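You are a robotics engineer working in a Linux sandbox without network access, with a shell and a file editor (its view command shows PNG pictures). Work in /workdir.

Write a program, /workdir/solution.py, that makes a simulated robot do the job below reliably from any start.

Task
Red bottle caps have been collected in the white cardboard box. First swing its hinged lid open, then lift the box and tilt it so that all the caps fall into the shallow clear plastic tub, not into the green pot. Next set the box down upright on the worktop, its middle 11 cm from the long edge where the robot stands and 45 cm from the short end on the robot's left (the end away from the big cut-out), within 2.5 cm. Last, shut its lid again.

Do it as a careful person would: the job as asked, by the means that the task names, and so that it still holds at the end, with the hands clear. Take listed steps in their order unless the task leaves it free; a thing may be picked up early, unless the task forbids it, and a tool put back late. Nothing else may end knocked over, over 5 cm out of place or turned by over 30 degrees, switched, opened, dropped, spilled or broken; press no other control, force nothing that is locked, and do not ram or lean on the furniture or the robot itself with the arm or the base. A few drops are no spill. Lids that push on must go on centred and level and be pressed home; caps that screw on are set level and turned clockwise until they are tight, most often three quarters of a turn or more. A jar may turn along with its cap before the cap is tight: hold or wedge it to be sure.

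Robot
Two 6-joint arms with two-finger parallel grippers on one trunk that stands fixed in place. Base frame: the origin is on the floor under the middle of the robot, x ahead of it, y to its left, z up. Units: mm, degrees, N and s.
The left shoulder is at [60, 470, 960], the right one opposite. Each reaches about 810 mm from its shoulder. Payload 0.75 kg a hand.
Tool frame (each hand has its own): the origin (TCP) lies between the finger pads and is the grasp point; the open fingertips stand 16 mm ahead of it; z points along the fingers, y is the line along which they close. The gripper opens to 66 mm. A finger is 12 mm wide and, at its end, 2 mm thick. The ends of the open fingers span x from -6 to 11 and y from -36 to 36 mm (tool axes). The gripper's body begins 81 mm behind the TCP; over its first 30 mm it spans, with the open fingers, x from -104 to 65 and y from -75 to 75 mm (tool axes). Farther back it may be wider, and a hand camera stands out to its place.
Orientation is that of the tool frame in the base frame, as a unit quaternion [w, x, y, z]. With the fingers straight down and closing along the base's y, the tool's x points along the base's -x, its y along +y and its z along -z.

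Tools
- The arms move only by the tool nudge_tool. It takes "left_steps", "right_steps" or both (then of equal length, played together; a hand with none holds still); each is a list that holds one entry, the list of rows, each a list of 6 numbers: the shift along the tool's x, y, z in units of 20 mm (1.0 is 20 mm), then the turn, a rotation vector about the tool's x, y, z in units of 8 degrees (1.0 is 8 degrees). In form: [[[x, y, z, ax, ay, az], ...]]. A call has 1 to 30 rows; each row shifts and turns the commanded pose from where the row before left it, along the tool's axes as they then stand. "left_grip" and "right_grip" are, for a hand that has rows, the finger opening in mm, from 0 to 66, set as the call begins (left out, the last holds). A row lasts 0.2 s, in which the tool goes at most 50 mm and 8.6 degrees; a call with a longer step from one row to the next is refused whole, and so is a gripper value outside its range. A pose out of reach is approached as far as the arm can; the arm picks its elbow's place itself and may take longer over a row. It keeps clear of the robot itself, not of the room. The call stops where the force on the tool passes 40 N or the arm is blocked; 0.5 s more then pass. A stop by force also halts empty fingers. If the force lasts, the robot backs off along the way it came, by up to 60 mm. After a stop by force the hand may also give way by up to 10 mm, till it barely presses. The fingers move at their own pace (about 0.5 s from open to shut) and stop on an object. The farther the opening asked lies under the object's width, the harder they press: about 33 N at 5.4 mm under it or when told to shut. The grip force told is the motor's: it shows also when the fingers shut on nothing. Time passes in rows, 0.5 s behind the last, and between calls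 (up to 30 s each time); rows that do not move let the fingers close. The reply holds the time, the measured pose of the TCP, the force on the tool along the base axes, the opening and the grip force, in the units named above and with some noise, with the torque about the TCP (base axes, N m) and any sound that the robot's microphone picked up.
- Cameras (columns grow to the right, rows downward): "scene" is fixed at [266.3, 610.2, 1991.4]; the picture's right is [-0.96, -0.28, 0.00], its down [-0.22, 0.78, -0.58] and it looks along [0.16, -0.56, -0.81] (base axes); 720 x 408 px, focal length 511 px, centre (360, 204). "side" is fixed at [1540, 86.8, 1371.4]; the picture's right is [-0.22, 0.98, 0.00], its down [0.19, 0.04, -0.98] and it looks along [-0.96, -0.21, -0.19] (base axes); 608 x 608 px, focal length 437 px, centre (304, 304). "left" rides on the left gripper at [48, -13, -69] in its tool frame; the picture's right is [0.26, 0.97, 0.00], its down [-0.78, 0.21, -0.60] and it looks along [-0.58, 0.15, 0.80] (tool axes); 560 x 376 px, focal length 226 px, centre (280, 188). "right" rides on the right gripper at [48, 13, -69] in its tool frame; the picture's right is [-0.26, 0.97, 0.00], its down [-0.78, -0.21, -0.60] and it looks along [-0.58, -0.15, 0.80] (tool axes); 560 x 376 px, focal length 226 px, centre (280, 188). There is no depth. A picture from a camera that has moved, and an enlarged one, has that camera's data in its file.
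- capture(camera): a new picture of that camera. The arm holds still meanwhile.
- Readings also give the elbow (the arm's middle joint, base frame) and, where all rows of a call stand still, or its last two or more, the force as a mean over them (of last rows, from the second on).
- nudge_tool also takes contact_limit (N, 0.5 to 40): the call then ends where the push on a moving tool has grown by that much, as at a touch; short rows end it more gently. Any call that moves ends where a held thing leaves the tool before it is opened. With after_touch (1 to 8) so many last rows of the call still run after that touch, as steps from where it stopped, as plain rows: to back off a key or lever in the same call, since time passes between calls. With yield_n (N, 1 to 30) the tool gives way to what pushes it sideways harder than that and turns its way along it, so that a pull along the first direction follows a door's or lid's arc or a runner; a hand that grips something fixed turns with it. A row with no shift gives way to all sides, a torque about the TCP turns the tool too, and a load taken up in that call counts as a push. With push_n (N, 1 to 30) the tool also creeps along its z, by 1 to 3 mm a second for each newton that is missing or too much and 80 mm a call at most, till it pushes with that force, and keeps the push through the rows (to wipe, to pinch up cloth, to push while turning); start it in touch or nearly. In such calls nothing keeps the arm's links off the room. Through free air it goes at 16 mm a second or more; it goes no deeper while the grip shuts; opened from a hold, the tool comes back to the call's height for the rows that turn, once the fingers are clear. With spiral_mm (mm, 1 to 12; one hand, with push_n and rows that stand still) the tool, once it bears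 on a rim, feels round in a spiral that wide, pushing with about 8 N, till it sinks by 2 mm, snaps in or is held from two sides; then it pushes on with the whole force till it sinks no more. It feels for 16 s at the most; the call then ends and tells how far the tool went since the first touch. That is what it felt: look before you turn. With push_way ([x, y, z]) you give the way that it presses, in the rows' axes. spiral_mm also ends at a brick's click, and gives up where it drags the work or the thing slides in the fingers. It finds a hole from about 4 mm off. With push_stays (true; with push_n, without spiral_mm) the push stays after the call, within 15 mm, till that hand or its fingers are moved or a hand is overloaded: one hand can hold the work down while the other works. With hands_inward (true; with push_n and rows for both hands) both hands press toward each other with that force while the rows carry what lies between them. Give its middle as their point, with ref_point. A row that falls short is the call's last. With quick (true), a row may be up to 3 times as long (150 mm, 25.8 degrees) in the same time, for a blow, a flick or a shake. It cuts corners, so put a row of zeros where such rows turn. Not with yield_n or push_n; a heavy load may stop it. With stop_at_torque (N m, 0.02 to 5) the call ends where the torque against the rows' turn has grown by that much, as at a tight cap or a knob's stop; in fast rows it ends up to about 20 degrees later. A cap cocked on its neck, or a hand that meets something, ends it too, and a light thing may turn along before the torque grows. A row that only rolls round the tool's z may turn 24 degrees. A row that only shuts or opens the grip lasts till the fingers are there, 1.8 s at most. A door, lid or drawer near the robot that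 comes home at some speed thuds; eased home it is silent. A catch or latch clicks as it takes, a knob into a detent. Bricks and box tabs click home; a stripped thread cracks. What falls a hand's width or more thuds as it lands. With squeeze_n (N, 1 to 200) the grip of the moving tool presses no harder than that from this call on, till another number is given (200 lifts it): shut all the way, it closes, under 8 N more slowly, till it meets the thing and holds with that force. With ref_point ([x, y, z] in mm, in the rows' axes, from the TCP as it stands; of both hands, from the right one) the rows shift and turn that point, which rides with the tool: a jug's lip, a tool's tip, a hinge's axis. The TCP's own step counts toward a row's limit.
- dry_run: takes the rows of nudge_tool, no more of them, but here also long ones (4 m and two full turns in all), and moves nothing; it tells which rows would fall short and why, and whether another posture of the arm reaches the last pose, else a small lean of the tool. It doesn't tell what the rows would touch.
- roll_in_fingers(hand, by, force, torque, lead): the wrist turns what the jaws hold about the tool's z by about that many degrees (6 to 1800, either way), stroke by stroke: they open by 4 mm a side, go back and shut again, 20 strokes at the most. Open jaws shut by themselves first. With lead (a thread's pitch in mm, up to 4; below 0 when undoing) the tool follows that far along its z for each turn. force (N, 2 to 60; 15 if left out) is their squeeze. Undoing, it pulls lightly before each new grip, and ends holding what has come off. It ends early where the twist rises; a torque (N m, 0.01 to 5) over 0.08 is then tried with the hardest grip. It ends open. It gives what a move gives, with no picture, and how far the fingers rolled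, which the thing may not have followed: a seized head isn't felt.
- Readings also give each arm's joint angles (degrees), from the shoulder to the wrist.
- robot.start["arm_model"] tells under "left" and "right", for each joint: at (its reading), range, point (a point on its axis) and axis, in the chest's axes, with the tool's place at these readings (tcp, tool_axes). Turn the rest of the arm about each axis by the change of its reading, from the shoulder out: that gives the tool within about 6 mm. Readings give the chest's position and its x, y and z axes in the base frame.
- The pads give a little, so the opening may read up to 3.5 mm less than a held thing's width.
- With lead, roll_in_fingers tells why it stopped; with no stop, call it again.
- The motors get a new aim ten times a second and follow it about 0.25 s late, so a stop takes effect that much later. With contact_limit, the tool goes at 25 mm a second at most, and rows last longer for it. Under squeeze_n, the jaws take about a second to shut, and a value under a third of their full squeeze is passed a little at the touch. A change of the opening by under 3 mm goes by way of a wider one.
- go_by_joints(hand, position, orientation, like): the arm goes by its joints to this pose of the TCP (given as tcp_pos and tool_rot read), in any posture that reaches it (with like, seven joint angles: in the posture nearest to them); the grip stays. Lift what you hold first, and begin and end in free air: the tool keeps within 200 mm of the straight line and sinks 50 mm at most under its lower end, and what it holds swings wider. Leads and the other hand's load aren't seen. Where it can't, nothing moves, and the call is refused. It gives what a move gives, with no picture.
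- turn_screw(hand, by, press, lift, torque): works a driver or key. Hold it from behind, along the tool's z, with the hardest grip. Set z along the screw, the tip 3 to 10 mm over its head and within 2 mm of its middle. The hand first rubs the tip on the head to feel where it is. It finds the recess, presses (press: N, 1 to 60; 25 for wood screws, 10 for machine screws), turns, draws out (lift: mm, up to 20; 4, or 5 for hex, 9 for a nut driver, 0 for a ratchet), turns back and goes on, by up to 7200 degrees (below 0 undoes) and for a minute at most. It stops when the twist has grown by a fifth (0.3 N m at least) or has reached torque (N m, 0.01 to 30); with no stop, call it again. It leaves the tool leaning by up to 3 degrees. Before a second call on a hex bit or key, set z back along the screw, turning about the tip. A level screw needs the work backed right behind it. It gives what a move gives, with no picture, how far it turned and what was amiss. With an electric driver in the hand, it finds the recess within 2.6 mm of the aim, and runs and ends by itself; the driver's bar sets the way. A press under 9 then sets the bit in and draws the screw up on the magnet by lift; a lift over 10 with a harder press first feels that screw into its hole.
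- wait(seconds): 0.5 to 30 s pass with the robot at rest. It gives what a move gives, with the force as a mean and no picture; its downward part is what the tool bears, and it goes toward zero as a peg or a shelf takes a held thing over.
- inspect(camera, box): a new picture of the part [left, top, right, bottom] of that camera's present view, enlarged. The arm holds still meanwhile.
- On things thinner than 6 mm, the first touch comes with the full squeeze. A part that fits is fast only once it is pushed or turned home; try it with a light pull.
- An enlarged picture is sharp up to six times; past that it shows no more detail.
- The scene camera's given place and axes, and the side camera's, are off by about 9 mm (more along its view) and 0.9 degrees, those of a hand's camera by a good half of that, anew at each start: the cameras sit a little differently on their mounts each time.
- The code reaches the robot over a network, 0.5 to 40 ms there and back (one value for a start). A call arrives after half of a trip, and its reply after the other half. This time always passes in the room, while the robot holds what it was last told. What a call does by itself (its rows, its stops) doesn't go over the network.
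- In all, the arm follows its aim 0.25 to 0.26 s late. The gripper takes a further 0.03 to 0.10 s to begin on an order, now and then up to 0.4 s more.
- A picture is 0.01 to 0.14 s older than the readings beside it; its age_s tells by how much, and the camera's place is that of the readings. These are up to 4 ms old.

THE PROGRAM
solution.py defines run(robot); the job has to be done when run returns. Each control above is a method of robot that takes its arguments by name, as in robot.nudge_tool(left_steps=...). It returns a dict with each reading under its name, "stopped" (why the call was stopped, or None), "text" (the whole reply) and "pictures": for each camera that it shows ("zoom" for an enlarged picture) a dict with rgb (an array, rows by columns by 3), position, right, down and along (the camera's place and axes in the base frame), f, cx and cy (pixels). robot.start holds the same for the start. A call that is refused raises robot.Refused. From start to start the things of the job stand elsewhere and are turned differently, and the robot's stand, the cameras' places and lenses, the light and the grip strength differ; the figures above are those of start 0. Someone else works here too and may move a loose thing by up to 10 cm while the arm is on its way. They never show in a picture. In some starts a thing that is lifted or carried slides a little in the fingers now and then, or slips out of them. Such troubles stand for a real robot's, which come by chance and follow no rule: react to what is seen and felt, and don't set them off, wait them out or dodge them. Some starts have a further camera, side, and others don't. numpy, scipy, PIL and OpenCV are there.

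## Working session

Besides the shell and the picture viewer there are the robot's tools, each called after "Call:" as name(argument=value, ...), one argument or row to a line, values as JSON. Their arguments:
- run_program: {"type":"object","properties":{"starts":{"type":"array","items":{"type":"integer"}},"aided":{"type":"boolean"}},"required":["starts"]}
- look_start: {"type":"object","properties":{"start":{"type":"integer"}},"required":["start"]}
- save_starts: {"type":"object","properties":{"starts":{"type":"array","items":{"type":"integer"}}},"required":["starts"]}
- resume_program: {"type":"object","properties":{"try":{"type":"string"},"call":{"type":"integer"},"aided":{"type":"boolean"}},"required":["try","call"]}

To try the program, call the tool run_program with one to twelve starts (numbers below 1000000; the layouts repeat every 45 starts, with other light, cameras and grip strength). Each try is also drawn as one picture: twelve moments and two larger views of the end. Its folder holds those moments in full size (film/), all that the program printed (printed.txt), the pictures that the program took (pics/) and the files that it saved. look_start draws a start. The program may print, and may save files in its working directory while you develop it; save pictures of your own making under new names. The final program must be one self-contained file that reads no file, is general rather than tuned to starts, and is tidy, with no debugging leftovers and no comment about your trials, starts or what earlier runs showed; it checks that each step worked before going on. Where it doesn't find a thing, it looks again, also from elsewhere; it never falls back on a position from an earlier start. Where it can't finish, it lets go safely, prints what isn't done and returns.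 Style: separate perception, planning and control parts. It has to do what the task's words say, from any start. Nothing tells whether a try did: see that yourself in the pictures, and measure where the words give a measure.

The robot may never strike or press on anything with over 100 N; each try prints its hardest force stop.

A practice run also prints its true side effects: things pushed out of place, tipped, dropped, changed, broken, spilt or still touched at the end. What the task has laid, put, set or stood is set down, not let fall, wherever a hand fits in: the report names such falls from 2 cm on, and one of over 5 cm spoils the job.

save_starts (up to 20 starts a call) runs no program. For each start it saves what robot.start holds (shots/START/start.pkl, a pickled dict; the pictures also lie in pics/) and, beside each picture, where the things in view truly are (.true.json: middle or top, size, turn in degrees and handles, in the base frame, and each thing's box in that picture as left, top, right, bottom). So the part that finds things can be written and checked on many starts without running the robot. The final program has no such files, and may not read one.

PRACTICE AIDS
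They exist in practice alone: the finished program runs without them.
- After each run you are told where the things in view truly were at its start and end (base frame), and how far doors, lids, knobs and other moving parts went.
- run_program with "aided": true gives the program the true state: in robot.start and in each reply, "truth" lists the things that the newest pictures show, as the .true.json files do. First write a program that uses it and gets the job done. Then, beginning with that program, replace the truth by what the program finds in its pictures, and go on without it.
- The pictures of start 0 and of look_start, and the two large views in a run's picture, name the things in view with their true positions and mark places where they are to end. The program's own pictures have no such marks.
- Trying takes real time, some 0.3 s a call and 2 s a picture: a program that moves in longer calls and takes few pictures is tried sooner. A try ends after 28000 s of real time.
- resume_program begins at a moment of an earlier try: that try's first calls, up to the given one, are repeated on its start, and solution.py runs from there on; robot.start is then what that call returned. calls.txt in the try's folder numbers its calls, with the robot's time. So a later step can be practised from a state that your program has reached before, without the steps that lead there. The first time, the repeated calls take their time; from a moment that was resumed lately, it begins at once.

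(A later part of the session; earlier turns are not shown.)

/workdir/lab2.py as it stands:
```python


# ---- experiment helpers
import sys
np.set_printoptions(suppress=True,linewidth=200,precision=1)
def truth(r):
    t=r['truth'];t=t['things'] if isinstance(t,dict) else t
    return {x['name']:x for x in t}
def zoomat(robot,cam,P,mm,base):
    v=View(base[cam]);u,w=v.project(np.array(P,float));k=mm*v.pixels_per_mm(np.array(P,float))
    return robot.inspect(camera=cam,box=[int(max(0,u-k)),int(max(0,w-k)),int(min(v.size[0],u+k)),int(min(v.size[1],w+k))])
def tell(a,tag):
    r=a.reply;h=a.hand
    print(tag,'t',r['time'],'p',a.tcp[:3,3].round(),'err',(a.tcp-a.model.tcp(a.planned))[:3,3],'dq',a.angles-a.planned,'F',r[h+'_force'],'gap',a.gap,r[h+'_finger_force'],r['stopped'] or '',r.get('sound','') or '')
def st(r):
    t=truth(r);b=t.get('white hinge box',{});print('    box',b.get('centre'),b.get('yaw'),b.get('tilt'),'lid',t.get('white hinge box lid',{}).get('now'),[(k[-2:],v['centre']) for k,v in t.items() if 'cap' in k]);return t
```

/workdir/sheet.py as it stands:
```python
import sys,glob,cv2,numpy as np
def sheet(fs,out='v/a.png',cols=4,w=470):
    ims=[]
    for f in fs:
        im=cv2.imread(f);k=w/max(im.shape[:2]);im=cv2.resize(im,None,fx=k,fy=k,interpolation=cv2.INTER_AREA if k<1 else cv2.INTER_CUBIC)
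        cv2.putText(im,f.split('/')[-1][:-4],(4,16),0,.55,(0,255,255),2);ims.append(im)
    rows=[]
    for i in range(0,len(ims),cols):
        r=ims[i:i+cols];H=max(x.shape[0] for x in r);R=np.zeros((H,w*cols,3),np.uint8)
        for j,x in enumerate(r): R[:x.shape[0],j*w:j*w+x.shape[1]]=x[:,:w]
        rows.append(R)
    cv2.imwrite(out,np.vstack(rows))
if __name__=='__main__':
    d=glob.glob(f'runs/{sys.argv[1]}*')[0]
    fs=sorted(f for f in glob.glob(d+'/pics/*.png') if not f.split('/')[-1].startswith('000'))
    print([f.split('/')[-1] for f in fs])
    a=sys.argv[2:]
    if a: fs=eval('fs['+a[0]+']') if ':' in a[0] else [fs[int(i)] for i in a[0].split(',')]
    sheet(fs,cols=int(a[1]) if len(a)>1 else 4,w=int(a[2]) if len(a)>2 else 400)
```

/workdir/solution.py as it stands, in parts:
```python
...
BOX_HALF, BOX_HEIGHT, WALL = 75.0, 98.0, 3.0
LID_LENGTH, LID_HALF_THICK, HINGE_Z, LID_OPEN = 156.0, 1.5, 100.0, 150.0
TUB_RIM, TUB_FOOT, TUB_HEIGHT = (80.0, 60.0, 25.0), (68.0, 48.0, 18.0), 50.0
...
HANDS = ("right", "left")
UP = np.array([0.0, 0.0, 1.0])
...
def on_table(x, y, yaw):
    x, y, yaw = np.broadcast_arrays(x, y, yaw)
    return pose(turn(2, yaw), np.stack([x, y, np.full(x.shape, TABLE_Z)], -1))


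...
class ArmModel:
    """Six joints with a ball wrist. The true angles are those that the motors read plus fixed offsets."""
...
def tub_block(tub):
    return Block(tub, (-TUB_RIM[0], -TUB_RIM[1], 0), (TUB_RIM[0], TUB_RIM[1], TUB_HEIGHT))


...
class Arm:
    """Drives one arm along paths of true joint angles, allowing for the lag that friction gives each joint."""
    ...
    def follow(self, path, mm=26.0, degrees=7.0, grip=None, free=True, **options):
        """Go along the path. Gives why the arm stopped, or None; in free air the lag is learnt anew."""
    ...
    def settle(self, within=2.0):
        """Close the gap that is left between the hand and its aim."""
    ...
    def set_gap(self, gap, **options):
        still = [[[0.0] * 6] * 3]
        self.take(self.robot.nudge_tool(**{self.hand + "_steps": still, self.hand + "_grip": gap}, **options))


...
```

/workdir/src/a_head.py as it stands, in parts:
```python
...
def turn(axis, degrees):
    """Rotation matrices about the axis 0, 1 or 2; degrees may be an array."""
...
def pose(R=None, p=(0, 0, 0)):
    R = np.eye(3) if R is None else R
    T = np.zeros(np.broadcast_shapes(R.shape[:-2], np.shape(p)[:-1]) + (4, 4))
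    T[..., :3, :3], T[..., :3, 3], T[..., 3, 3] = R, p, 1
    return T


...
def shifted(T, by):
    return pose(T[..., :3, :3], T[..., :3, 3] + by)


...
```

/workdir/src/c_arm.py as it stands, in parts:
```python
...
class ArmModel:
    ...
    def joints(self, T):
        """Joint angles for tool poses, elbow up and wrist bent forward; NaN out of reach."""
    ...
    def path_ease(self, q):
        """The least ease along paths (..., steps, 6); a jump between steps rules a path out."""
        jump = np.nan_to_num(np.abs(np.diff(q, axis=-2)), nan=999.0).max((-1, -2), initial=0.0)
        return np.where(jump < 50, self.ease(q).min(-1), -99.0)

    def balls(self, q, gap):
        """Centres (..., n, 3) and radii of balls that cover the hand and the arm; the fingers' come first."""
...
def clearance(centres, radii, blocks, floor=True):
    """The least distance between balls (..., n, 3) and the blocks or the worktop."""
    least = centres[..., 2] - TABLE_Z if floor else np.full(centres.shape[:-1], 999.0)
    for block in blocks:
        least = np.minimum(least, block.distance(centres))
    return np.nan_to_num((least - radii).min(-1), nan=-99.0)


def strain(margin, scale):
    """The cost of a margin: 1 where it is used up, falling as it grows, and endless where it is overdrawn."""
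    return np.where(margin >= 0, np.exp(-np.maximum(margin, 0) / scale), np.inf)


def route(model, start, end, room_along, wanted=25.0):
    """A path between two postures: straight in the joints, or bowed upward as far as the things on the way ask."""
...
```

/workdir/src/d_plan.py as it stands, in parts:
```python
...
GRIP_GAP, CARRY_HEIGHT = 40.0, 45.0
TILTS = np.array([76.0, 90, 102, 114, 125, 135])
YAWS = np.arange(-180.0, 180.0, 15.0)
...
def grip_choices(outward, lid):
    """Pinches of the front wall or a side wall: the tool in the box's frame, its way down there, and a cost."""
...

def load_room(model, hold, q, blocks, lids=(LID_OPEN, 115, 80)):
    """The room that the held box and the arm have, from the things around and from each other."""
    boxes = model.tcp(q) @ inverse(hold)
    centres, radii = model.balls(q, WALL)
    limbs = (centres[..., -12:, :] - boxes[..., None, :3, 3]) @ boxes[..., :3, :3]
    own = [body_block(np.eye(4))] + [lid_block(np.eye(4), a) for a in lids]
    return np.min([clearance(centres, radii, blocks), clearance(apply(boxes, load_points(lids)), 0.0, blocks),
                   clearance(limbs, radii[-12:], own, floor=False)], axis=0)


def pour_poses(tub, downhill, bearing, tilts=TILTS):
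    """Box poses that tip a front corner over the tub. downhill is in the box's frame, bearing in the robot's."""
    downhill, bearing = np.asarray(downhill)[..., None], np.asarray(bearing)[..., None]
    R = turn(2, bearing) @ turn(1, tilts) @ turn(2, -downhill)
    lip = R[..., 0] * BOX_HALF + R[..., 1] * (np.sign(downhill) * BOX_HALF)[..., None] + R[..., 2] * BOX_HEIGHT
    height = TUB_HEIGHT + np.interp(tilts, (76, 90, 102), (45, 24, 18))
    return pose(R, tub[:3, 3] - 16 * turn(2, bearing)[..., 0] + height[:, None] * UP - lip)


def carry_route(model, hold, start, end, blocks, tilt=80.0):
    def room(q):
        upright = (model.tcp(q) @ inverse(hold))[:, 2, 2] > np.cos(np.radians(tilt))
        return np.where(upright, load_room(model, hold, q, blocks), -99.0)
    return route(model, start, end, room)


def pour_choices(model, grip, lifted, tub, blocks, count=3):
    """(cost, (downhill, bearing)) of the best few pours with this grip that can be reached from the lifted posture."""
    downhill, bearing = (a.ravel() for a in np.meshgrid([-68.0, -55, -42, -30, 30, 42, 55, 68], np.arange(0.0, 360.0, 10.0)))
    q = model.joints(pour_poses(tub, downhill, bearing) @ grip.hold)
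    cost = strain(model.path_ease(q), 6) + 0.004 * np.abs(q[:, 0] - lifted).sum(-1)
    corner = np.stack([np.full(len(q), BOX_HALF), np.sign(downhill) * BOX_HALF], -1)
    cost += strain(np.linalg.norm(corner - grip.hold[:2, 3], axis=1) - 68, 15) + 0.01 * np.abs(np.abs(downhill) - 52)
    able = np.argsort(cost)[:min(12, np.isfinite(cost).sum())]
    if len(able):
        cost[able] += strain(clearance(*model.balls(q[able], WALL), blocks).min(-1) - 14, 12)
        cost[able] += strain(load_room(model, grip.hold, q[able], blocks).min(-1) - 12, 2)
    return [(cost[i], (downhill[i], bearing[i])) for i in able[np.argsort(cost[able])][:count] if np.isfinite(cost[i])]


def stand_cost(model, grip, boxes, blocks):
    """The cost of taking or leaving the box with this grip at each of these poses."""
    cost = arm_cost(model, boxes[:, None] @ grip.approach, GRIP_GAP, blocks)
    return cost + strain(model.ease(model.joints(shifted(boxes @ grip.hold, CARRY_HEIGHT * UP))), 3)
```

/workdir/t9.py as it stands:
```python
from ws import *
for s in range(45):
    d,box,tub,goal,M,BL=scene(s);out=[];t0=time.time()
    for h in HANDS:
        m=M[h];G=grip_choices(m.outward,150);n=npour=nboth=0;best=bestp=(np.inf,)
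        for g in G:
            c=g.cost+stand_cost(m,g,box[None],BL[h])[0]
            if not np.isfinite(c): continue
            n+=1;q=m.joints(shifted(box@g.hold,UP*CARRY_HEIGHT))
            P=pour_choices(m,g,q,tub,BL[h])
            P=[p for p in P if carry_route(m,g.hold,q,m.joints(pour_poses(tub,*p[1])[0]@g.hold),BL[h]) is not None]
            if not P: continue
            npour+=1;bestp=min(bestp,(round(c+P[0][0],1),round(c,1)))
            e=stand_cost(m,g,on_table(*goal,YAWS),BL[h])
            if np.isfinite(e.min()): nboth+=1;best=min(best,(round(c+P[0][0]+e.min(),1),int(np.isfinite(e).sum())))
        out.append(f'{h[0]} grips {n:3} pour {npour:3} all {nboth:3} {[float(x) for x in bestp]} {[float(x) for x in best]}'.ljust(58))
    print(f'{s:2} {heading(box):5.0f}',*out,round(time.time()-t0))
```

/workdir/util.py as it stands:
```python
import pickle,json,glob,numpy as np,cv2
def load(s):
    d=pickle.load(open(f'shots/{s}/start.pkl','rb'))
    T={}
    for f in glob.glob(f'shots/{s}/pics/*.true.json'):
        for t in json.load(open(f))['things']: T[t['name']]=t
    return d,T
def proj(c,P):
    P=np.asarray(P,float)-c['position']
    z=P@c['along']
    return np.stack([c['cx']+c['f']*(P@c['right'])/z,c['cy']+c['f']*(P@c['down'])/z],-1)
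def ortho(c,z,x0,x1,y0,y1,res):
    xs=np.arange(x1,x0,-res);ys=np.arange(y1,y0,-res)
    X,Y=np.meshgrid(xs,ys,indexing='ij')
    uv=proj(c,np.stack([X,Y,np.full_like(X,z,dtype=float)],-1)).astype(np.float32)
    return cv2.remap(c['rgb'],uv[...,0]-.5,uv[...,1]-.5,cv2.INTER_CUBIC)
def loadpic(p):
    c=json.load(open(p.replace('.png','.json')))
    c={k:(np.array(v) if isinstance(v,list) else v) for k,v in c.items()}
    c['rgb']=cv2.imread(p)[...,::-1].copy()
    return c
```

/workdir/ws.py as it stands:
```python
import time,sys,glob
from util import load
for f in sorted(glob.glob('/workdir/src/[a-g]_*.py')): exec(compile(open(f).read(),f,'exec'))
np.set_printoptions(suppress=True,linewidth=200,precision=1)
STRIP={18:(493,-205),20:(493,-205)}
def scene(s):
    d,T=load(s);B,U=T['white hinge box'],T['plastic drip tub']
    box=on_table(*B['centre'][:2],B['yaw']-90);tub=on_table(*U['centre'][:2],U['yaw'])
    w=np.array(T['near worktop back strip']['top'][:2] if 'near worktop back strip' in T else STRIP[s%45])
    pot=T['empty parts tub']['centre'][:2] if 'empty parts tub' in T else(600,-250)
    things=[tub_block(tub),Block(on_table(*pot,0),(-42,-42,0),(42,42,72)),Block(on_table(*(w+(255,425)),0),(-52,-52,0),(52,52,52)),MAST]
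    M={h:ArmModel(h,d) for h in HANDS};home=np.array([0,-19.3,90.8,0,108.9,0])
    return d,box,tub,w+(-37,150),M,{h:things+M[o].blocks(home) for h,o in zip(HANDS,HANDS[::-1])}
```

```bash
cd /workdir && cat > t10.py <<'EOF'
from ws import *
for s in map(int,sys.argv[1:]):
    d,box,tub,goal,M,BL=scene(s)
    for h in HANDS:
        m=M[h];cnt=collections.Counter();rows=[]
        for g in grip_choices(m.outward,150):
            c=g.cost+stand_cost(m,g,box[None],BL[h])[0]
            if not np.isfinite(c): continue
            q0=m.joints(shifted(box@g.hold,UP*CARRY_HEIGHT))
            dh,be=(a.ravel() for a in np.meshgrid([-68.0,-55,-42,-30,30,42,55,68],np.arange(0.,360,10)))
            q=m.joints(pour_poses(tub,dh,be)@g.hold);e=m.path_ease(q);ok=e>0;cnt['ik']+=ok.sum()
            if not ok.any(): continue
            q,dh,be,e=q[ok],dh[ok],be[ok],e[ok]
            r=clearance(*m.balls(q,3),BL[h]).min(-1);cnt['arm']+=(r>14).sum()
            r2=load_room(m,g.hold,q,BL[h]).min(-1);cnt['load']+=(r2>12).sum()
            cd=np.linalg.norm(np.c_[0*dh+75,np.sign(dh)*75]-g.hold[:2,3],axis=1);cnt['corner']+=((r2>12)&(cd>68)).sum()
            for i in np.where((r>14)&(r2>12)&(cd>68))[0]:
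                ok=carry_route(m,g.hold,q0,q[i,0],BL[h]) is not None;cnt['route']+=ok
                rows.append((ok,round(c,1),g.hold[:2,3],np.round(g.hold[:3,2],1),dh[i],be[i],round(e[i]),round(r[i]),q0.round(),q[i,0].round(),q[i,-1].round()))
        print(s,h,dict(cnt))
        for r in rows[::max(1,len(rows)//8)]: print('  ',*r)
EOF
python3 t10.py 6 4
```

```text
6 right {'ik': np.int64(28), 'arm': np.int64(1), 'load': np.int64(1), 'corner': np.int64(0)}
6 left {'ik': np.int64(4272), 'arm': np.int64(405), 'load': np.int64(24), 'corner': np.int64(24), 'route': 19}
   True 0.8 [ 74. -15.] [ 0.   0.6 -0.8] 42.0 130.0 31 16 [ -49.   16.   79.  -30.   56. -129.] [-13.  17.  81. -53.  73.  22.] [  -3.   21.  117. -109.   92.  107.]
   True 0.8 [ 74. -15.] [ 0.   0.6 -0.8] 42.0 150.0 18 27 [ -49.   16.   79.  -30.   56. -129.] [-13.   5.  97. -53.  54.  13.] [  -6.   11.  135. -128.   83.  121.]
   True 0.8 [ 74. -15.] [ 0.   0.6 -0.8] 42.0 170.0 4 33 [ -49.   16.   79.  -30.   56. -129.] [-16.  -6. 110. -44.  35.  -7.] [ -19.    3.  149. -160.   77.  138.]
   True 0.8 [ 74. -15.] [ 0.   0.6 -0.8] 42.0 250.0 0 20 [ -49.   16.   79.  -30.   56. -129.] [ -58.   -2.  106.   54.   83. -166.] [ -69.   27.  106.   87.  114. -164.]
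   True 0.3 [74.  0.] [ 0.   0.6 -0.8] 42.0 160.0 12 23 [ -51.   19.   77.  -30.   55. -130.] [-16.   1. 105. -51.  42.   6.] [ -14.    8.  141. -145.   78.  129.]
   True 1.8 [74.  0.] [ 0.   0.8 -0.6] 42.0 140.0 30 21 [ -49.   15.   85.  -44.   47. -117.] [-13.  16.  82. -50.  74.  15.] [  -4.   14.  123. -108.   81.  108.]
   True 1.8 [74.  0.] [ 0.   0.8 -0.6] 30.0 160.0 20 14 [ -49.   15.   85.  -44.   47. -117.] [ -9.   5. 104. -64.  57.  12.] [  -6.   13.  133. -124.   82.  114.]
   True 1.8 [74.  0.] [ 0.   0.8 -0.6] 30.0 170.0 12 20 [ -49.   15.   85.  -44.   47. -117.] [-10.  -1. 112. -65.  47.   8.] [ -10.    9.  141. -137.   78.  121.]
   True 1.8 [74.  0.] [ 0.   0.8 -0.6] 30.0 180.0 6 25 [ -49.   15.   85.  -44.   47. -117.] [-13.  -7. 119. -65.  36.   2.] [ -17.    5.  147. -155.   75.  130.]
   True 1.8 [74.  0.] [ 0.   0.8 -0.6] 42.0 250.0 1 21 [ -49.   15.   85.  -44.   47. -117.] [ -55.   -6.  110.   51.   71. -164.] [ -69.   23.  109.   85.  104. -163.]
4 right {'ik': np.int64(104), 'arm': np.int64(0), 'load': np.int64(0), 'corner': np.int64(0)}
4 left {'ik': np.int64(961), 'arm': np.int64(241), 'load': np.int64(16), 'corner': np.int64(12), 'route': 9}
   True 0.8 [ 74. -15.] [ 0.   0.6 -0.8] 42.0 120.0 28 15 [ -50.   36.   48.  -27.   66. -136.] [-16.  22.  73. -53.  80.  24.] [  -6.   26.  109. -104.   95.  102.]
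   True 0.8 [ 74. -15.] [ 0.   0.6 -0.8] 42.0 150.0 16 17 [ -50.   36.   48.  -27.   66. -136.] [-15.   4.  99. -52.  52.  11.] [ -10.   10.  137. -132.   82.  123.]
   True 0.8 [ 74. -15.] [ 0.   0.6 -0.8] 42.0 160.0 9 22 [ -50.   36.   48.  -27.   66. -136.] [-17.  -2. 105. -49.  42.   2.] [ -16.    6.  144. -147.   78.  131.]
   True 0.3 [74.  0.] [ 0.   0.6 -0.8] 42.0 160.0 11 14 [ -51.   39.   43.  -26.   67. -137.] [-19.  -0. 106. -50.  40.   3.] [ -19.    7.  142. -149.   77.  132.]
   True 1.6 [74.  0.] [ 0.   0.8 -0.6] 42.0 120.0 31 17 [ -49.   33.   57.  -38.   54. -127.] [-17.  27.  64. -49.  90.  20.] [ -6.  25. 105. -95.  92.  98.]
   True 1.6 [74.  0.] [ 0.   0.8 -0.6] 42.0 150.0 20 17 [ -49.   33.   57.  -38.   54. -127.] [-15.   9.  92. -50.  63.   8.] [ -10.    8.  133. -121.   73.  116.]
   True 1.6 [74.  0.] [ 0.   0.8 -0.6] 42.0 160.0 12 21 [ -49.   33.   57.  -38.   54. -127.] [-16.   3. 100. -48.  54.   2.] [ -14.    3.  141. -136.   68.  124.]
   True 1.6 [74.  0.] [ 0.   0.8 -0.6] 42.0 170.0 7 25 [ -49.   33.   57.  -38.   54. -127.] [-18.  -2. 106. -45.  45.  -8.] [ -22.   -1.  146. -154.   63.  134.]
   True 1.6 [74.  0.] [ 0.   0.8 -0.6] 30.0 180.0 5 15 [ -49.   33.   57.  -38.   54. -127.] [-17.  -8. 120. -65.  32.  -1.] [ -22.    4.  148. -160.   75.  132.]
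```

```bash
cd /workdir && cat > e4.py <<'EOF'
def choose(M,box,tub,BL):
    best=(np.inf,)
    for h,m in M.items():
        for g in grip_choices(m.outward,150):
            c=g.cost+stand_cost(m,g,box[None],BL)[0]
            if not np.isfinite(c): continue
            q0=m.joints(shifted(box@g.hold,UP*CARRY_HEIGHT))
            dh,be=(a.ravel() for a in np.meshgrid([-55,-42,42,55],np.arange(0.,360,10)))
            P=shifted(pour_poses(tub,dh,be),UP*12)
            q=m.joints(P@g.hold);e=m.path_ease(q)
            for i in np.where(e>0)[0]:
                r=clearance(*m.balls(q[i],3),BL).min();r2=load_room(m,g.hold,q[i],BL,(150,)).min()
                k=c+strain(e[i],6)+strain(r-12,12)+strain(r2-12,2)+strain(np.linalg.norm(np.r_[75,np.sign(dh[i])*75]-g.hold[:2,3])-68,15)
                if k<best[0]:
                    rt=route(m,q0,q[i,0],lambda q:load_room(m,g.hold,q,BL,(150,)))
                    if rt is not None: best=(k,h,g,dh[i],be[i],rt)
    return best
OFF={'right':[3.2,.3,-.1,-7.2,-1.7,5.5],'left':[-.3,.2,-.7,.2,1.3,-1.9]}
def run(robot):
    sys.stdout=open('log.txt','w',1)
    base={c:robot.capture(camera=c)['pictures'][c] for c in('scene','side')}
    robot.start=dict(robot.wait(seconds=0.5),**{k:robot.start[k] for k in('arm_model',) if k in robot.start})
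    AA={h:Arm(robot,h) for h in HANDS}
    for h,a in AA.items(): a.model.offsets=np.array(OFF[h])*a.model.signs
    box=on_table(497,-99,-180);tub=on_table(391,143,173)
    k,h,g,dh,be,rt=choose({h:a.model for h,a in AA.items()},box,tub,[tub_block(tub)]);A=AA[h];m=A.model
    print(k,h,g.hold,dh,be)
    qa=m.joints(box@g.approach)
    A.follow(qa[0]-[0,10,0,0,0,0],grip=40);A.follow(qa[0]);tell(A,'above');A.settle()
    A.follow(qa,mm=15);A.settle();tell(A,'settled')
    A.set_gap(0);tell(A,'shut')
    A.follow(rt[0],mm=15);tell(A,'lift');st(zoomat(robot,'side',[500,-100,1080],170,base))
    A.follow(rt[:len(rt)//2],mm=20,degrees=5);st(zoomat(robot,'side',[450,50,1080],240,base));A.follow(rt[len(rt)//2:],mm=20,degrees=5)
    P=lambda t:m.joints(shifted(pour_poses(tub,dh,be,np.array(t,float)),UP*12)@g.hold)
    for ts in([76],[90],[100,106],[112],[118],[124],[130],[135]):
        A.follow(P(ts),mm=20,degrees=5);tell(A,str(ts));st(zoomat(robot,'side',[420,100,1050],200,base));st(robot.capture(camera=h))
    robot.wait(seconds=4);st(zoomat(robot,'side',[420,100,1050],200,base))
    A.follow(P([120,106,92,76]),mm=20,degrees=5);A.follow(rt[::-1]);tell(A,'back');st(zoomat(robot,'side',[500,-100,1080],170,base))
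    A.follow(qa[-1],mm=15);tell(A,'set');st(zoomat(robot,'side',[500,-100,1020],170,base))
    A.set_gap(40);A.follow(qa[::-1],mm=15);tell(A,'up');st(zoomat(robot,'side',[500,-100,1020],170,base))
    st(zoomat(robot,'scene',[450,20,950],250,base))
EOF
cat src/[a-f]_*.py lab2.py e4.py > solution.py; python3 - <<'EOF'
exec(open('/workdir/solution.py').read())
from util import load
d,T=load(1);M={h:ArmModel(h,d) for h in HANDS}
for h,m in M.items(): m.offsets=np.array(OFF[h])*m.signs
tub=on_table(391,143,173);b=choose(M,on_table(497,-99,-180),tub,[tub_block(tub)]);print(b[:2],b[2].hold,b[3:5],b[5][[0,-1]])
EOF
```

```text
(np.float64(0.7451359866657398), 'right') [[ -0.6   0.   -0.8 -15. ]
 [  0.    1.    0.   74. ]
 [  0.8   0.   -0.6  76. ]
 [  0.    0.    0.    1. ]] (np.int64(-55), np.float64(150.0)) [[  44.8   13.7   89.3  -47.    47.6 -111.6]
 [  68.8   49.6   35.3 -105.3   57.9 -141.8]]
```

Call:
resume_program(
  try="012_start1",
  call=22,
  aided=true,
)

```text
start 1: the program ran to its end; ended at 79 s after 49 calls; force stops 0; side effects: none; picture: runs/015_start1/film.png
truly, at the start (base frame, mm): white hinge box lid middle [473.0, -100.0, 1020.0], turned to -0.0 degrees (shut 0.0, open 150.0); white hinge box middle [476.0, -100.0, 969.0], turned -90.0 degrees; plastic drip tub middle [391.0, 143.0, 945.0], turned 173.0 degrees; near worktop back strip top [393.0, -305.0, 920.0], turned 90.0 degrees; empty parts tub middle [556.0, -420.0, 955.0], turned 90.0 degrees
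truly, at the end (base frame, mm): white hinge box lid middle [643.0, -107.0, 1059.0], turned to 150.0 degrees (shut 0.0, open 150.0); white hinge box middle [500.0, -105.0, 969.0], turned -91.0 degrees; plastic drip tub middle [389.0, 143.0, 945.0], turned 173.0 degrees; brush wash bottle cap middle [348.0, 174.0, 932.0], turned 53.0 degrees; brush wash bottle cap middle [380.0, 115.0, 940.0], turned 176.0 degrees; near worktop back strip top [393.0, -305.0, 920.0], turned 90.0 degrees; empty parts tub middle [556.0, -420.0, 955.0], turned 90.0 degrees; masking tape roll middle [647.0, 117.0, 957.0], turned 175.0 degrees; masking tape roll middle [650.0, 120.0, 934.0], turned 121.0 degrees; pull-out oak board middle [750.0, 104.0, 837.0], slid to 0.0 (shut 0.0, open 300.0)
truly, parts that move: white hinge box lid turns from 0 (shut) to 150 (open) degrees: -0 at the start, -0 to 150 on the way, 150 at the end; pull-out oak board slides from 0 (shut) to 300 (open) mm: 0 at the start, 0 to 0 on the way, 0 at the end
```

```bash
cd /workdir && cat runs/015_start1/log.txt | cut -c1-190 | tail -42; python3 sheet.py 015 3,4,5,9,11,13,15,17,19,21,23,25 4 430
```

```text
0.7451359866657398 right [[ -0.6   0.   -0.8 -15. ]
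 [  0.    1.    0.   74. ]
 [  0.8   0.   -0.6  76. ]
 [  0.    0.    0.    1. ]] -55 150.0
above t 44.8 p [ 491. -174. 1070.] err [ 1.3 -0.8  6.9] dq [ 0.1 -0.4 -0.1 -1.2  0.   0. ] F [-2.9, -1.7, 3.2] gap 40.0 0.0  
settled t 47.8 p [ 512. -174.  998.] err [-0.2 -0.9  1.6] dq [-0.  -0.1 -0.1  0.3  0.4  0.5] F [1.3, 1.8, 5.8] gap 40.0 0.0  
shut t 49.1 p [ 512. -175.  997.] err [ 0.4 -1.6  1.1] dq [-0.1 -0.1 -0.   0.2  0.2  0.5] F [-0.9, 2.5, 6.9] gap 2.0 33.1  
lift t 50.3 p [ 512. -176. 1043.] err [-0.4 -2.9  2.3] dq [-0.1 -0.5  0.3 -0.1  0.1 -0.1] F [2.5, -1.1, -9.5] gap 2.0 33.4  
    box [497.0, -104.0, 1014.0] -90.0 1 lid 150.0 [('ap', [497.0, -73.0, 976.0])]
    box [521.0, -19.0, 1080.0] -80.0 32 lid 150.0 [('ap', [493.0, 8.0, 1012.0])]
[76] t 56.0 p [ 455.   94. 1185.] err [ 1.5  1.2 -5.2] dq [-0.1  0.2  0.6 -0.2 -0.2 -0.2] F [-2.3, -6.7, -0.5] gap 2.0 33.0  
    box [485.0, 112.0, 1109.0] -103.0 77 lid 150.0 [('ap', [502.0, 99.0, 1034.0])]
    box [485.0, 112.0, 1109.0] -103.0 77 lid 150.0 [('ap', [501.0, 99.0, 1034.0])]
[90] t 57.2 p [ 420.  114. 1173.] err [ 2.   0.1 -6.8] dq [-0.1  0.2  0.5  0.5  0.1 -0.7] F [1.4, -0.6, 4.6] gap 2.0 32.9  
    box [464.0, 123.0, 1101.0] -124.0 91 lid 150.0 [('ap', [495.0, 100.0, 1033.0])]
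    box [464.0, 123.0, 1101.0] -124.0 91 lid 150.0 [('ap', [495.0, 100.0, 1033.0])]
[100, 106] t 58.8 p [ 379.  140. 1167.] err [ 2.8  1.3 -6.5] dq [-0.2  0.5 -0.   0.1 -0.2 -0.6] F [-3.8, -15.7, 1.5] gap 2.0 33.2  
    box [439.0, 140.0, 1106.0] -146.0 107 lid 149.9 [('ap', [485.0, 109.0, 1052.0])]
    box [439.0, 140.0, 1107.0] -146.0 107 lid 149.9 [('ap', [485.0, 109.0, 1052.0])]
[112] t 59.8 p [ 361.  147. 1171.] err [ 0.2 -0.6  1.4] dq [-0.1 -0.3  0.4 -0.1 -0.1  0.3] F [-3.4, -9.8, 3.0] gap 2.0 32.9  
    box [426.0, 146.0, 1115.0] -151.0 113 lid 149.9 [('ap', [477.0, 114.0, 1066.0])]
    box [426.0, 146.0, 1114.0] -151.0 113 lid 149.9 [('ap', [477.0, 114.0, 1065.0])]
[118] t 60.8 p [ 346.  156. 1166.] err [ 0.5 -0.2  2. ] dq [-0.1  0.  -0.3 -0.2 -0.1 -0.1] F [2.4, 3.9, 3.8] gap 2.0 33.0  
    box [416.0, 152.0, 1116.0] -157.0 119 lid 149.9 [('ap', [424.0, 151.0, 1047.0])]
    box [416.0, 152.0, 1116.0] -157.0 119 lid 149.9 [('ap', [417.0, 157.0, 1043.0])]
[124] t 61.8 p [ 331.  165. 1156.] err [ 0.2  0.4 -0.5] dq [ 0.   0.3 -0.5  0.2 -0.  -0.4] F [-1.9, -6.0, 3.2] gap 2.0 32.6  
    box [405.0, 159.0, 1112.0] -162.0 125 lid 149.8 [('ap', [380.0, 115.0, 940.0])]
    box [405.0, 159.0, 1112.0] -162.0 125 lid 149.8 [('ap', [380.0, 115.0, 940.0])]
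[130] t 62.8 p [ 316.  172. 1148.] err [-1.1 -0.2  0.7] dq [ 0.  -0.1  0.2 -0.3  0.1  0.3] F [0.4, 4.5, 4.7] gap 2.0 32.6  
    box [394.0, 165.0, 1111.0] -165.0 131 lid 149.8 [('ap', [380.0, 115.0, 940.0])]
    box [394.0, 165.0, 1111.0] -165.0 131 lid 149.8 [('ap', [380.0, 115.0, 940.0])]
[135] t 63.9 p [ 306.  179. 1139.] err [-0.4  0.1  0.5] dq [-0.  -0.2  0.3 -0.2 -0.1 -0. ] F [0.8, 4.3, 5.0] gap 2.0 33.4  
    box [386.0, 170.0, 1108.0] -168.0 136 lid 149.7 [('ap', [380.0, 115.0, 940.0])]
    box [386.0, 170.0, 1108.0] -168.0 136 lid 149.7 [('ap', [380.0, 115.0, 940.0])]
    box [387.0, 170.0, 1106.0] -168.0 136 lid 149.5 [('ap', [380.0, 115.0, 940.0])]
back t 74.6 p [ 510. -173. 1049.] err [-2.1 -0.1  8.3] dq [ 0.2 -1.   0.1 -0.   0.   0.7] F [13.7, 13.5, 1.5] gap 2.0 33.2  
    box [496.0, -101.0, 1021.0] -91.0 1 lid 150.0 [('ap', [380.0, 115.0, 940.0])]
set t 75.8 p [ 512. -177. 1005.] err [ 0.5 -3.6  8.9] dq [-0.3 -1.  -0.   0.4  0.2 -0. ] F [0.7, 1.8, 5.3] gap 2.0 32.7  
    box [499.0, -105.0, 976.0] -91.0 1 lid 150.0 [('ap', [380.0, 115.0, 940.0])]
up t 78.7 p [ 487. -170. 1067.] err [-2.4  3.4  4.4] dq [ 0.6  0.  -0.8  0.1  1.   0.7] F [1.9, 0.5, -8.2] gap 40.0 0.1  
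    box [500.0, -105.0, 969.0] -91.0 0 lid 150.0 [('ap', [380.0, 115.0, 940.0])]
    box [500.0, -105.0, 969.0] -91.0 0 lid 150.0 [('ap', [380.0, 115.0, 940.0])]
['029_zoom.png', '030_scene.png', '031_side.png', '042_zoom.png', '044_zoom.png', '048_zoom.png', '049_right.png', '051_zoom.png', '052_right.png', '054_zoom.png', '055_right.png', '057_zoom.png', '058_right.png', '061_zoom.png', '062_right.png', '064_zoom.png', '065_right.png', '067_zoom.png', '068_right.png', '070_zoom.png', '071_right.png', '074_zoom.png', '078_zoom.png', '080_zoom.png', '083_zoom.png', '084_zoom.png']
```

View /workdir/v/a.png

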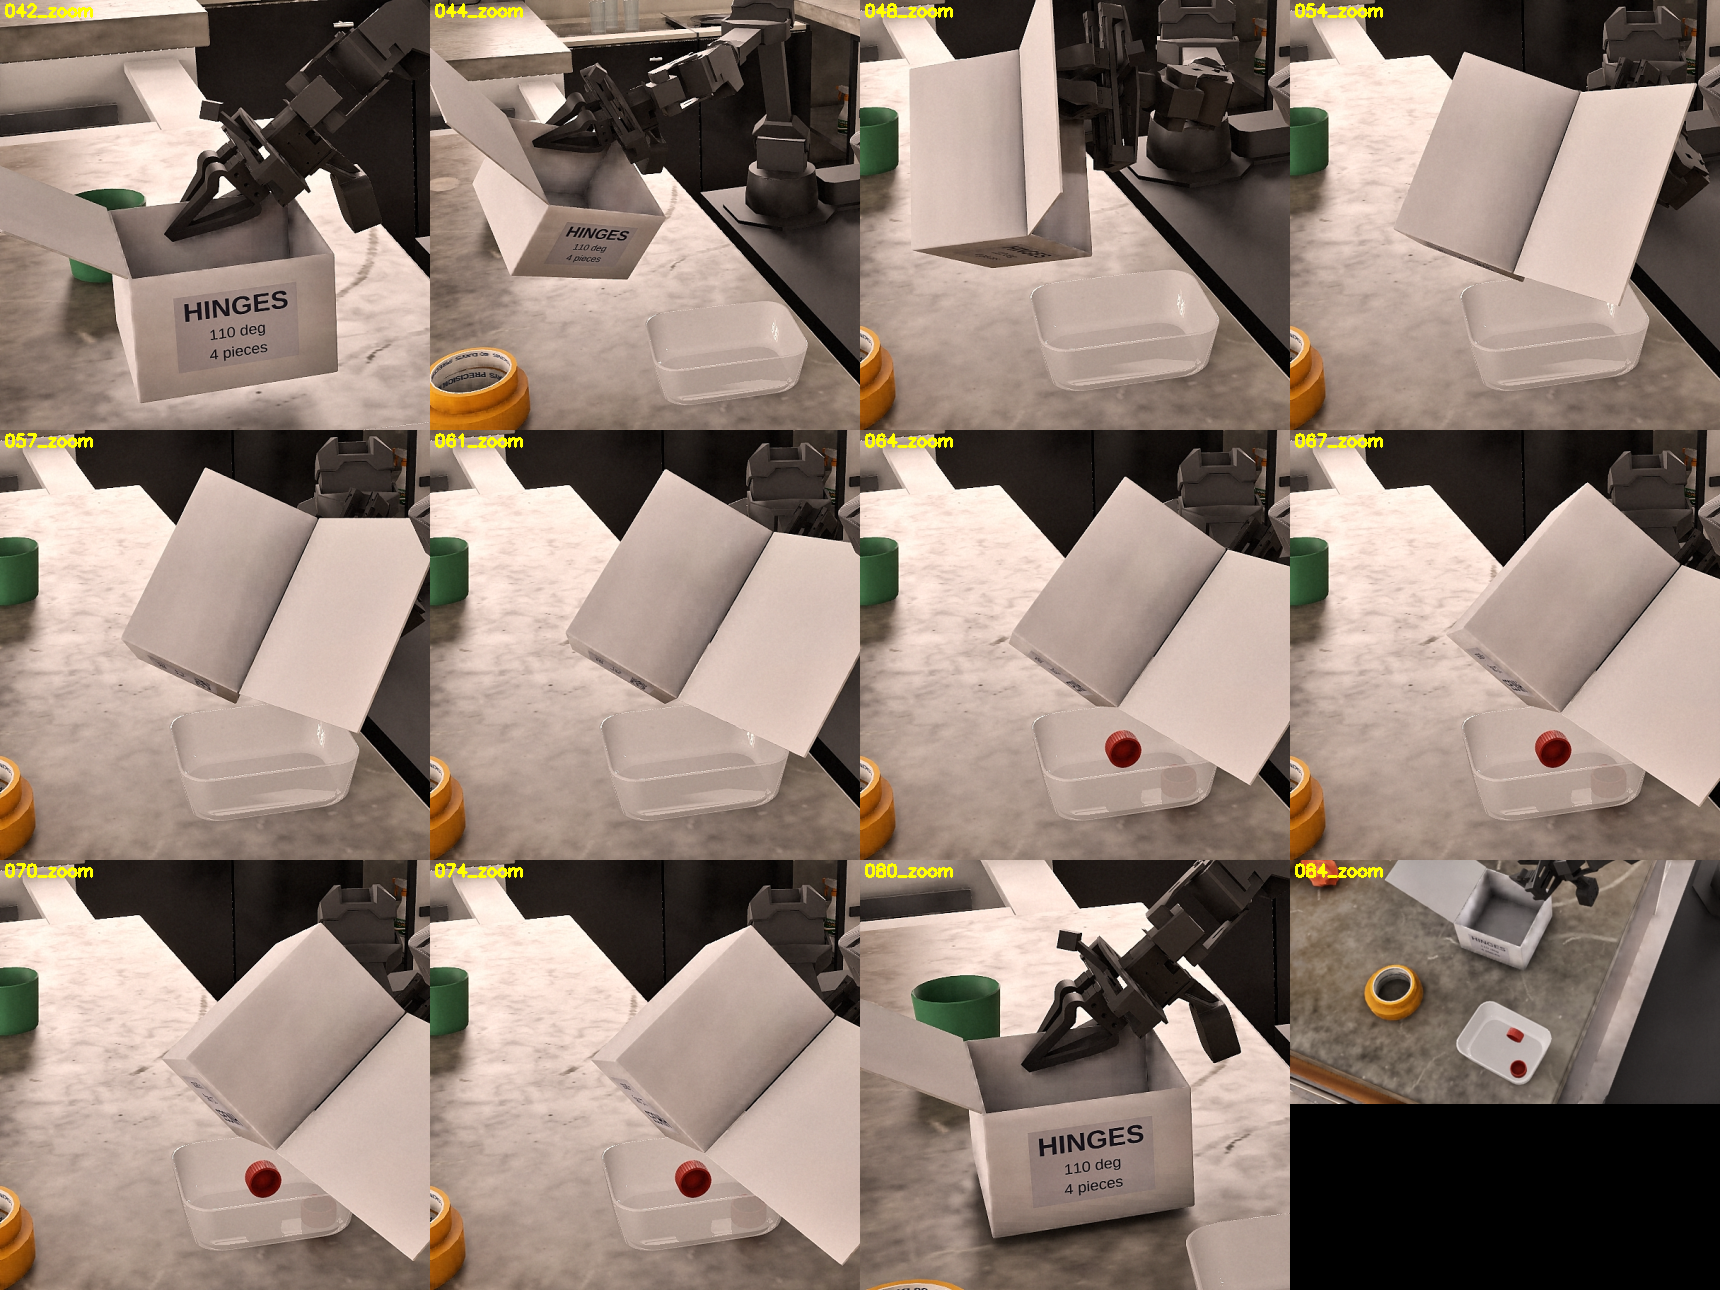

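```bash
cd /workdir
python3 - <<'EOF'
s=open('src/d_plan.py').read()
s=s.replace("TILTS = np.array([76.0, 90, 102, 114, 125, 135])","TILTS = np.array([76.0, 90, 104, 118, 131])")
s=s.replace("lids=(LID_OPEN, 115, 80)","lids=(LID_OPEN, 135)")
a=s.index("def pour_poses");b=s.index("def carry_route")
s=s[:a]+'''def pour_poses(tub, downhill, bearing, height, tilts=TILTS):
    """Box poses that tip a front corner over the tub. downhill is in the box's frame, bearing in the robot's."""
    downhill, bearing, height = (np.asarray(a)[..., None] for a in (downhill, bearing, height))
    R = turn(2, bearing) @ turn(1, tilts) @ turn(2, -downhill)
    lip = R[..., 0] * BOX_HALF + R[..., 1] * (np.sign(downhill) * BOX_HALF)[..., None] + R[..., 2] * BOX_HEIGHT
    height = TUB_HEIGHT + np.maximum(height, np.interp(tilts, (76, 90, 104), (45, 24, 0)))
    return pose(R, tub[:3, 3] - 16 * turn(2, bearing)[..., 0] + height[..., None] * UP - lip)


'''+s[b:]
a=s.index("def pour_choices");b=s.index("def stand_cost")
s=s[:a]+'''def pour_choices(model, grip, tub, blocks, count=4):
    """(cost, (downhill, bearing, height), first posture) of the best few pours with this grip."""
    pours = np.array(list(itertools.product((-70, -58, -45, -32, -20, 20, 32, 45, 58, 70), range(0, 360, 10), (20, 45))), float)
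    corner = np.stack([np.full(len(pours), BOX_HALF), np.sign(pours[:, 0]) * BOX_HALF], -1)
    cost = strain(np.linalg.norm(corner - grip.hold[:2, 3], axis=1) - 66, 12) + 0.015 * (pours[:, 2] - 20)
    cost += (np.abs(np.abs(pours[:, 0]) - 45) / 40) ** 2
    q = model.joints(pour_poses(tub, *pours.T) @ grip.hold)
    cost += strain(model.path_ease(q), 6)
    able = np.flatnonzero(np.isfinite(cost))
    cost[able] += strain(clearance(*model.balls(q[able][:, ::2], WALL), blocks).min(-1) - 14, 12)
    able = np.argsort(cost)[:min(3 * count, np.isfinite(cost).sum())]
    cost[able] += strain(load_room(model, grip.hold, q[able], blocks).min(-1) - 12, 2)
    return [(cost[i], pours[i], q[i, 0]) for i in able[np.argsort(cost[able])][:count] if np.isfinite(cost[i])]


'''+s[b:]
open('src/d_plan.py','w').write(s)
s=open('t9.py').read()
s=s.replace("P=pour_choices(m,g,q,tub,BL[h])","P=pour_choices(m,g,tub,BL[h])").replace("m.joints(pour_poses(tub,*p[1])[0]@g.hold)","p[2]")
open('t9.py','w').write(s)
EOF
python3 t9.py
```

```text
 0    91 r grips   0 pour   0 all   0 [inf] [inf]                   l grips  22 pour  17 all  17 [0.8, 0.4] [0.8, 7.0]         1
 1  -180 r grips 140 pour  80 all  80 [0.8, 0.1] [0.9, 14.0]        l grips   9 pour   5 all   5 [1.4, 1.1] [1.6, 2.0]         3
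 2  -180 r grips 219 pour 108 all 108 [1.0, 0.1] [1.0, 14.0]        l grips   8 pour   4 all   4 [1.3, 1.0] [1.4, 2.0]         4
 3  -180 r grips 108 pour  54 all  54 [1.0, 0.1] [1.0, 17.0]        l grips  71 pour  57 all  11 [0.6, 0.2] [0.8, 3.0]         4
 4  -180 r grips 120 pour   4 all   4 [2.1, 0.1] [2.1, 9.0]         l grips  18 pour  14 all  14 [0.6, 0.2] [0.7, 5.0]         1
 5  -180 r grips 128 pour  79 all  79 [0.7, 0.2] [0.7, 13.0]        l grips   0 pour   0 all   0 [inf] [inf]                   4
 6  -180 r grips  96 pour   2 all   2 [2.3, 0.7] [2.3, 14.0]        l grips  85 pour  62 all  12 [0.6, 0.2] [0.7, 3.0]         4
 7  -180 r grips 139 pour  93 all  93 [0.7, 0.2] [0.7, 14.0]        l grips  47 pour  39 all  11 [0.7, 0.2] [1.1, 2.0]         5
 8   -90 r grips  16 pour   0 all   0 [inf] [inf]                   l grips   0 pour   0 all   0 [inf] [inf]                   0
 9  -180 r grips 128 pour  60 all  60 [0.6, 0.2] [0.6, 14.0]        l grips   0 pour   0 all   0 [inf] [inf]                   4
10    90 r grips  18 pour  13 all  13 [1.0, 0.4] [1.0, 18.0]        l grips   0 pour   0 all   0 [inf] [inf]                   1
11  -180 r grips 129 pour  47 all  47 [1.3, 0.1] [1.3, 14.0]        l grips  18 pour  13 all   0 [1.1, 0.6] [inf]              2
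12     0 r grips  31 pour  12 all  12 [1.2, 0.2] [1.2, 22.0]        l grips   0 pour   0 all   0 [inf] [inf]                   1
13    90 r grips   1 pour   0 all   0 [inf] [inf]                   l grips   2 pour   1 all   1 [2.0, 1.7] [2.2, 4.0]         0
14   -91 r grips  88 pour  56 all  56 [1.2, 0.1] [1.2, 11.0]        l grips   0 pour   0 all   0 [inf] [inf]                   1
15  -180 r grips 109 pour  65 all  65 [0.9, 0.1] [0.9, 20.0]        l grips  20 pour  17 all   0 [0.6, 0.2] [inf]              3
16  -180 r grips  63 pour   0 all   0 [inf] [inf]                   l grips 133 pour  85 all  85 [0.6, 0.1] [0.7, 9.0]         4
17  -180 r grips 146 pour  93 all  93 [0.5, 0.2] [0.5, 23.0]        l grips   0 pour   0 all   0 [inf] [inf]                   6
18    -1 r grips  85 pour   0 all   0 [inf] [inf]                   l grips   0 pour   0 all   0 [inf] [inf]                   1
19  -180 r grips 140 pour  79 all  79 [0.8, 0.1] [0.8, 10.0]        l grips   8 pour   7 all   7 [1.4, 0.9] [1.5, 4.0]         3
20  -180 r grips 142 pour   6 all   6 [1.9, 0.1] [1.9, 8.0]         l grips   0 pour   0 all   0 [inf] [inf]                   1
21  -179 r grips  10 pour   0 all   0 [inf] [inf]                   l grips 126 pour  81 all  56 [0.6, 0.2] [0.7, 7.0]         5
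22  -180 r grips  31 pour   0 all   0 [inf] [inf]                   l grips 103 pour  74 all  74 [0.7, 0.1] [0.7, 9.0]         4
23  -180 r grips 164 pour  11 all  11 [1.2, 0.1] [1.2, 11.0]        l grips  38 pour  30 all  30 [0.7, 0.2] [0.7, 4.0]         3
24   179 r grips 141 pour  25 all  25 [1.7, 0.1] [1.7, 16.0]        l grips  74 pour  58 all  11 [0.6, 0.2] [0.7, 3.0]         3
25  -180 r grips 140 pour  85 all  85 [0.7, 0.2] [0.7, 16.0]        l grips   0 pour   0 all   0 [inf] [inf]                   4
26  -180 r grips  70 pour   0 all   0 [inf] [inf]                   l grips 117 pour  83 all  12 [0.6, 0.1] [0.9, 3.0]         5
27  -180 r grips  41 pour   0 all   0 [inf] [inf]                   l grips  91 pour  68 all  50 [0.7, 0.3] [0.8, 4.0]         4
28    90 r grips  38 pour   0 all   0 [inf] [inf]                   l grips   0 pour   0 all   0 [inf] [inf]                   0
29  -180 r grips 140 pour  85 all  85 [0.6, 0.2] [0.6, 15.0]        l grips   0 pour   0 all   0 [inf] [inf]                   4
30  -180 r grips   0 pour   0 all   0 [inf] [inf]                   l grips 137 pour  93 all  70 [0.6, 0.2] [0.7, 4.0]         6
31  -180 r grips 189 pour 105 all 105 [0.8, 0.1] [0.8, 23.0]        l grips  22 pour  16 all   0 [0.7, 0.2] [inf]              5
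32     0 r grips  14 pour   0 all   0 [inf] [inf]                   l grips 113 pour  76 all  76 [0.3, 0.1] [0.3, 8.0]         4
33  -180 r grips 147 pour  13 all  13 [2.0, 0.2] [2.0, 23.0]        l grips   9 pour   5 all   0 [1.4, 1.1] [inf]              1
34    90 r grips  47 pour  14 all  14 [1.3, 0.2] [1.3, 23.0]        l grips   7 pour   4 all   4 [1.6, 0.9] [1.7, 2.0]         1
35   179 r grips 246 pour 117 all 117 [0.9, 0.1] [0.9, 17.0]        l grips   4 pour   1 all   1 [1.8, 1.0] [1.8, 4.0]         5
36  -180 r grips 140 pour   3 all   3 [3.0, 0.7] [3.0, 13.0]        l grips  12 pour   8 all   0 [1.1, 0.6] [inf]              1
37  -180 r grips 233 pour 117 all 117 [0.8, 0.2] [0.8, 14.0]        l grips   3 pour   1 all   1 [1.9, 1.2] [1.9, 4.0]         4
38  -180 r grips  83 pour   0 all   0 [inf] [inf]                   l grips   6 pour   3 all   3 [1.4, 1.1] [1.6, 5.0]         1
39   179 r grips 198 pour   0 all   0 [inf] [inf]                   l grips   7 pour   4 all   4 [1.7, 1.0] [1.7, 5.0]         1
40  -180 r grips  94 pour  26 all  26 [1.3, 0.1] [1.3, 14.0]        l grips  34 pour  30 all   0 [0.8, 0.2] [inf]              2
41  -180 r grips  93 pour   3 all   3 [2.0, 0.7] [2.0, 13.0]        l grips  39 pour  31 all   0 [0.7, 0.2] [inf]              2
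42     0 r grips   9 pour   0 all   0 [inf] [inf]                   l grips   0 pour   0 all   0 [inf] [inf]                   0
43     0 r grips   0 pour   0 all   0 [inf] [inf]                   l grips  19 pour  19 all  19 [0.4, 0.3] [0.4, 6.0]         1
44  -180 r grips 184 pour 101 all 101 [0.5, 0.3] [0.5, 22.0]        l grips   0 pour   0 all   0 [inf] [inf]                   6
```

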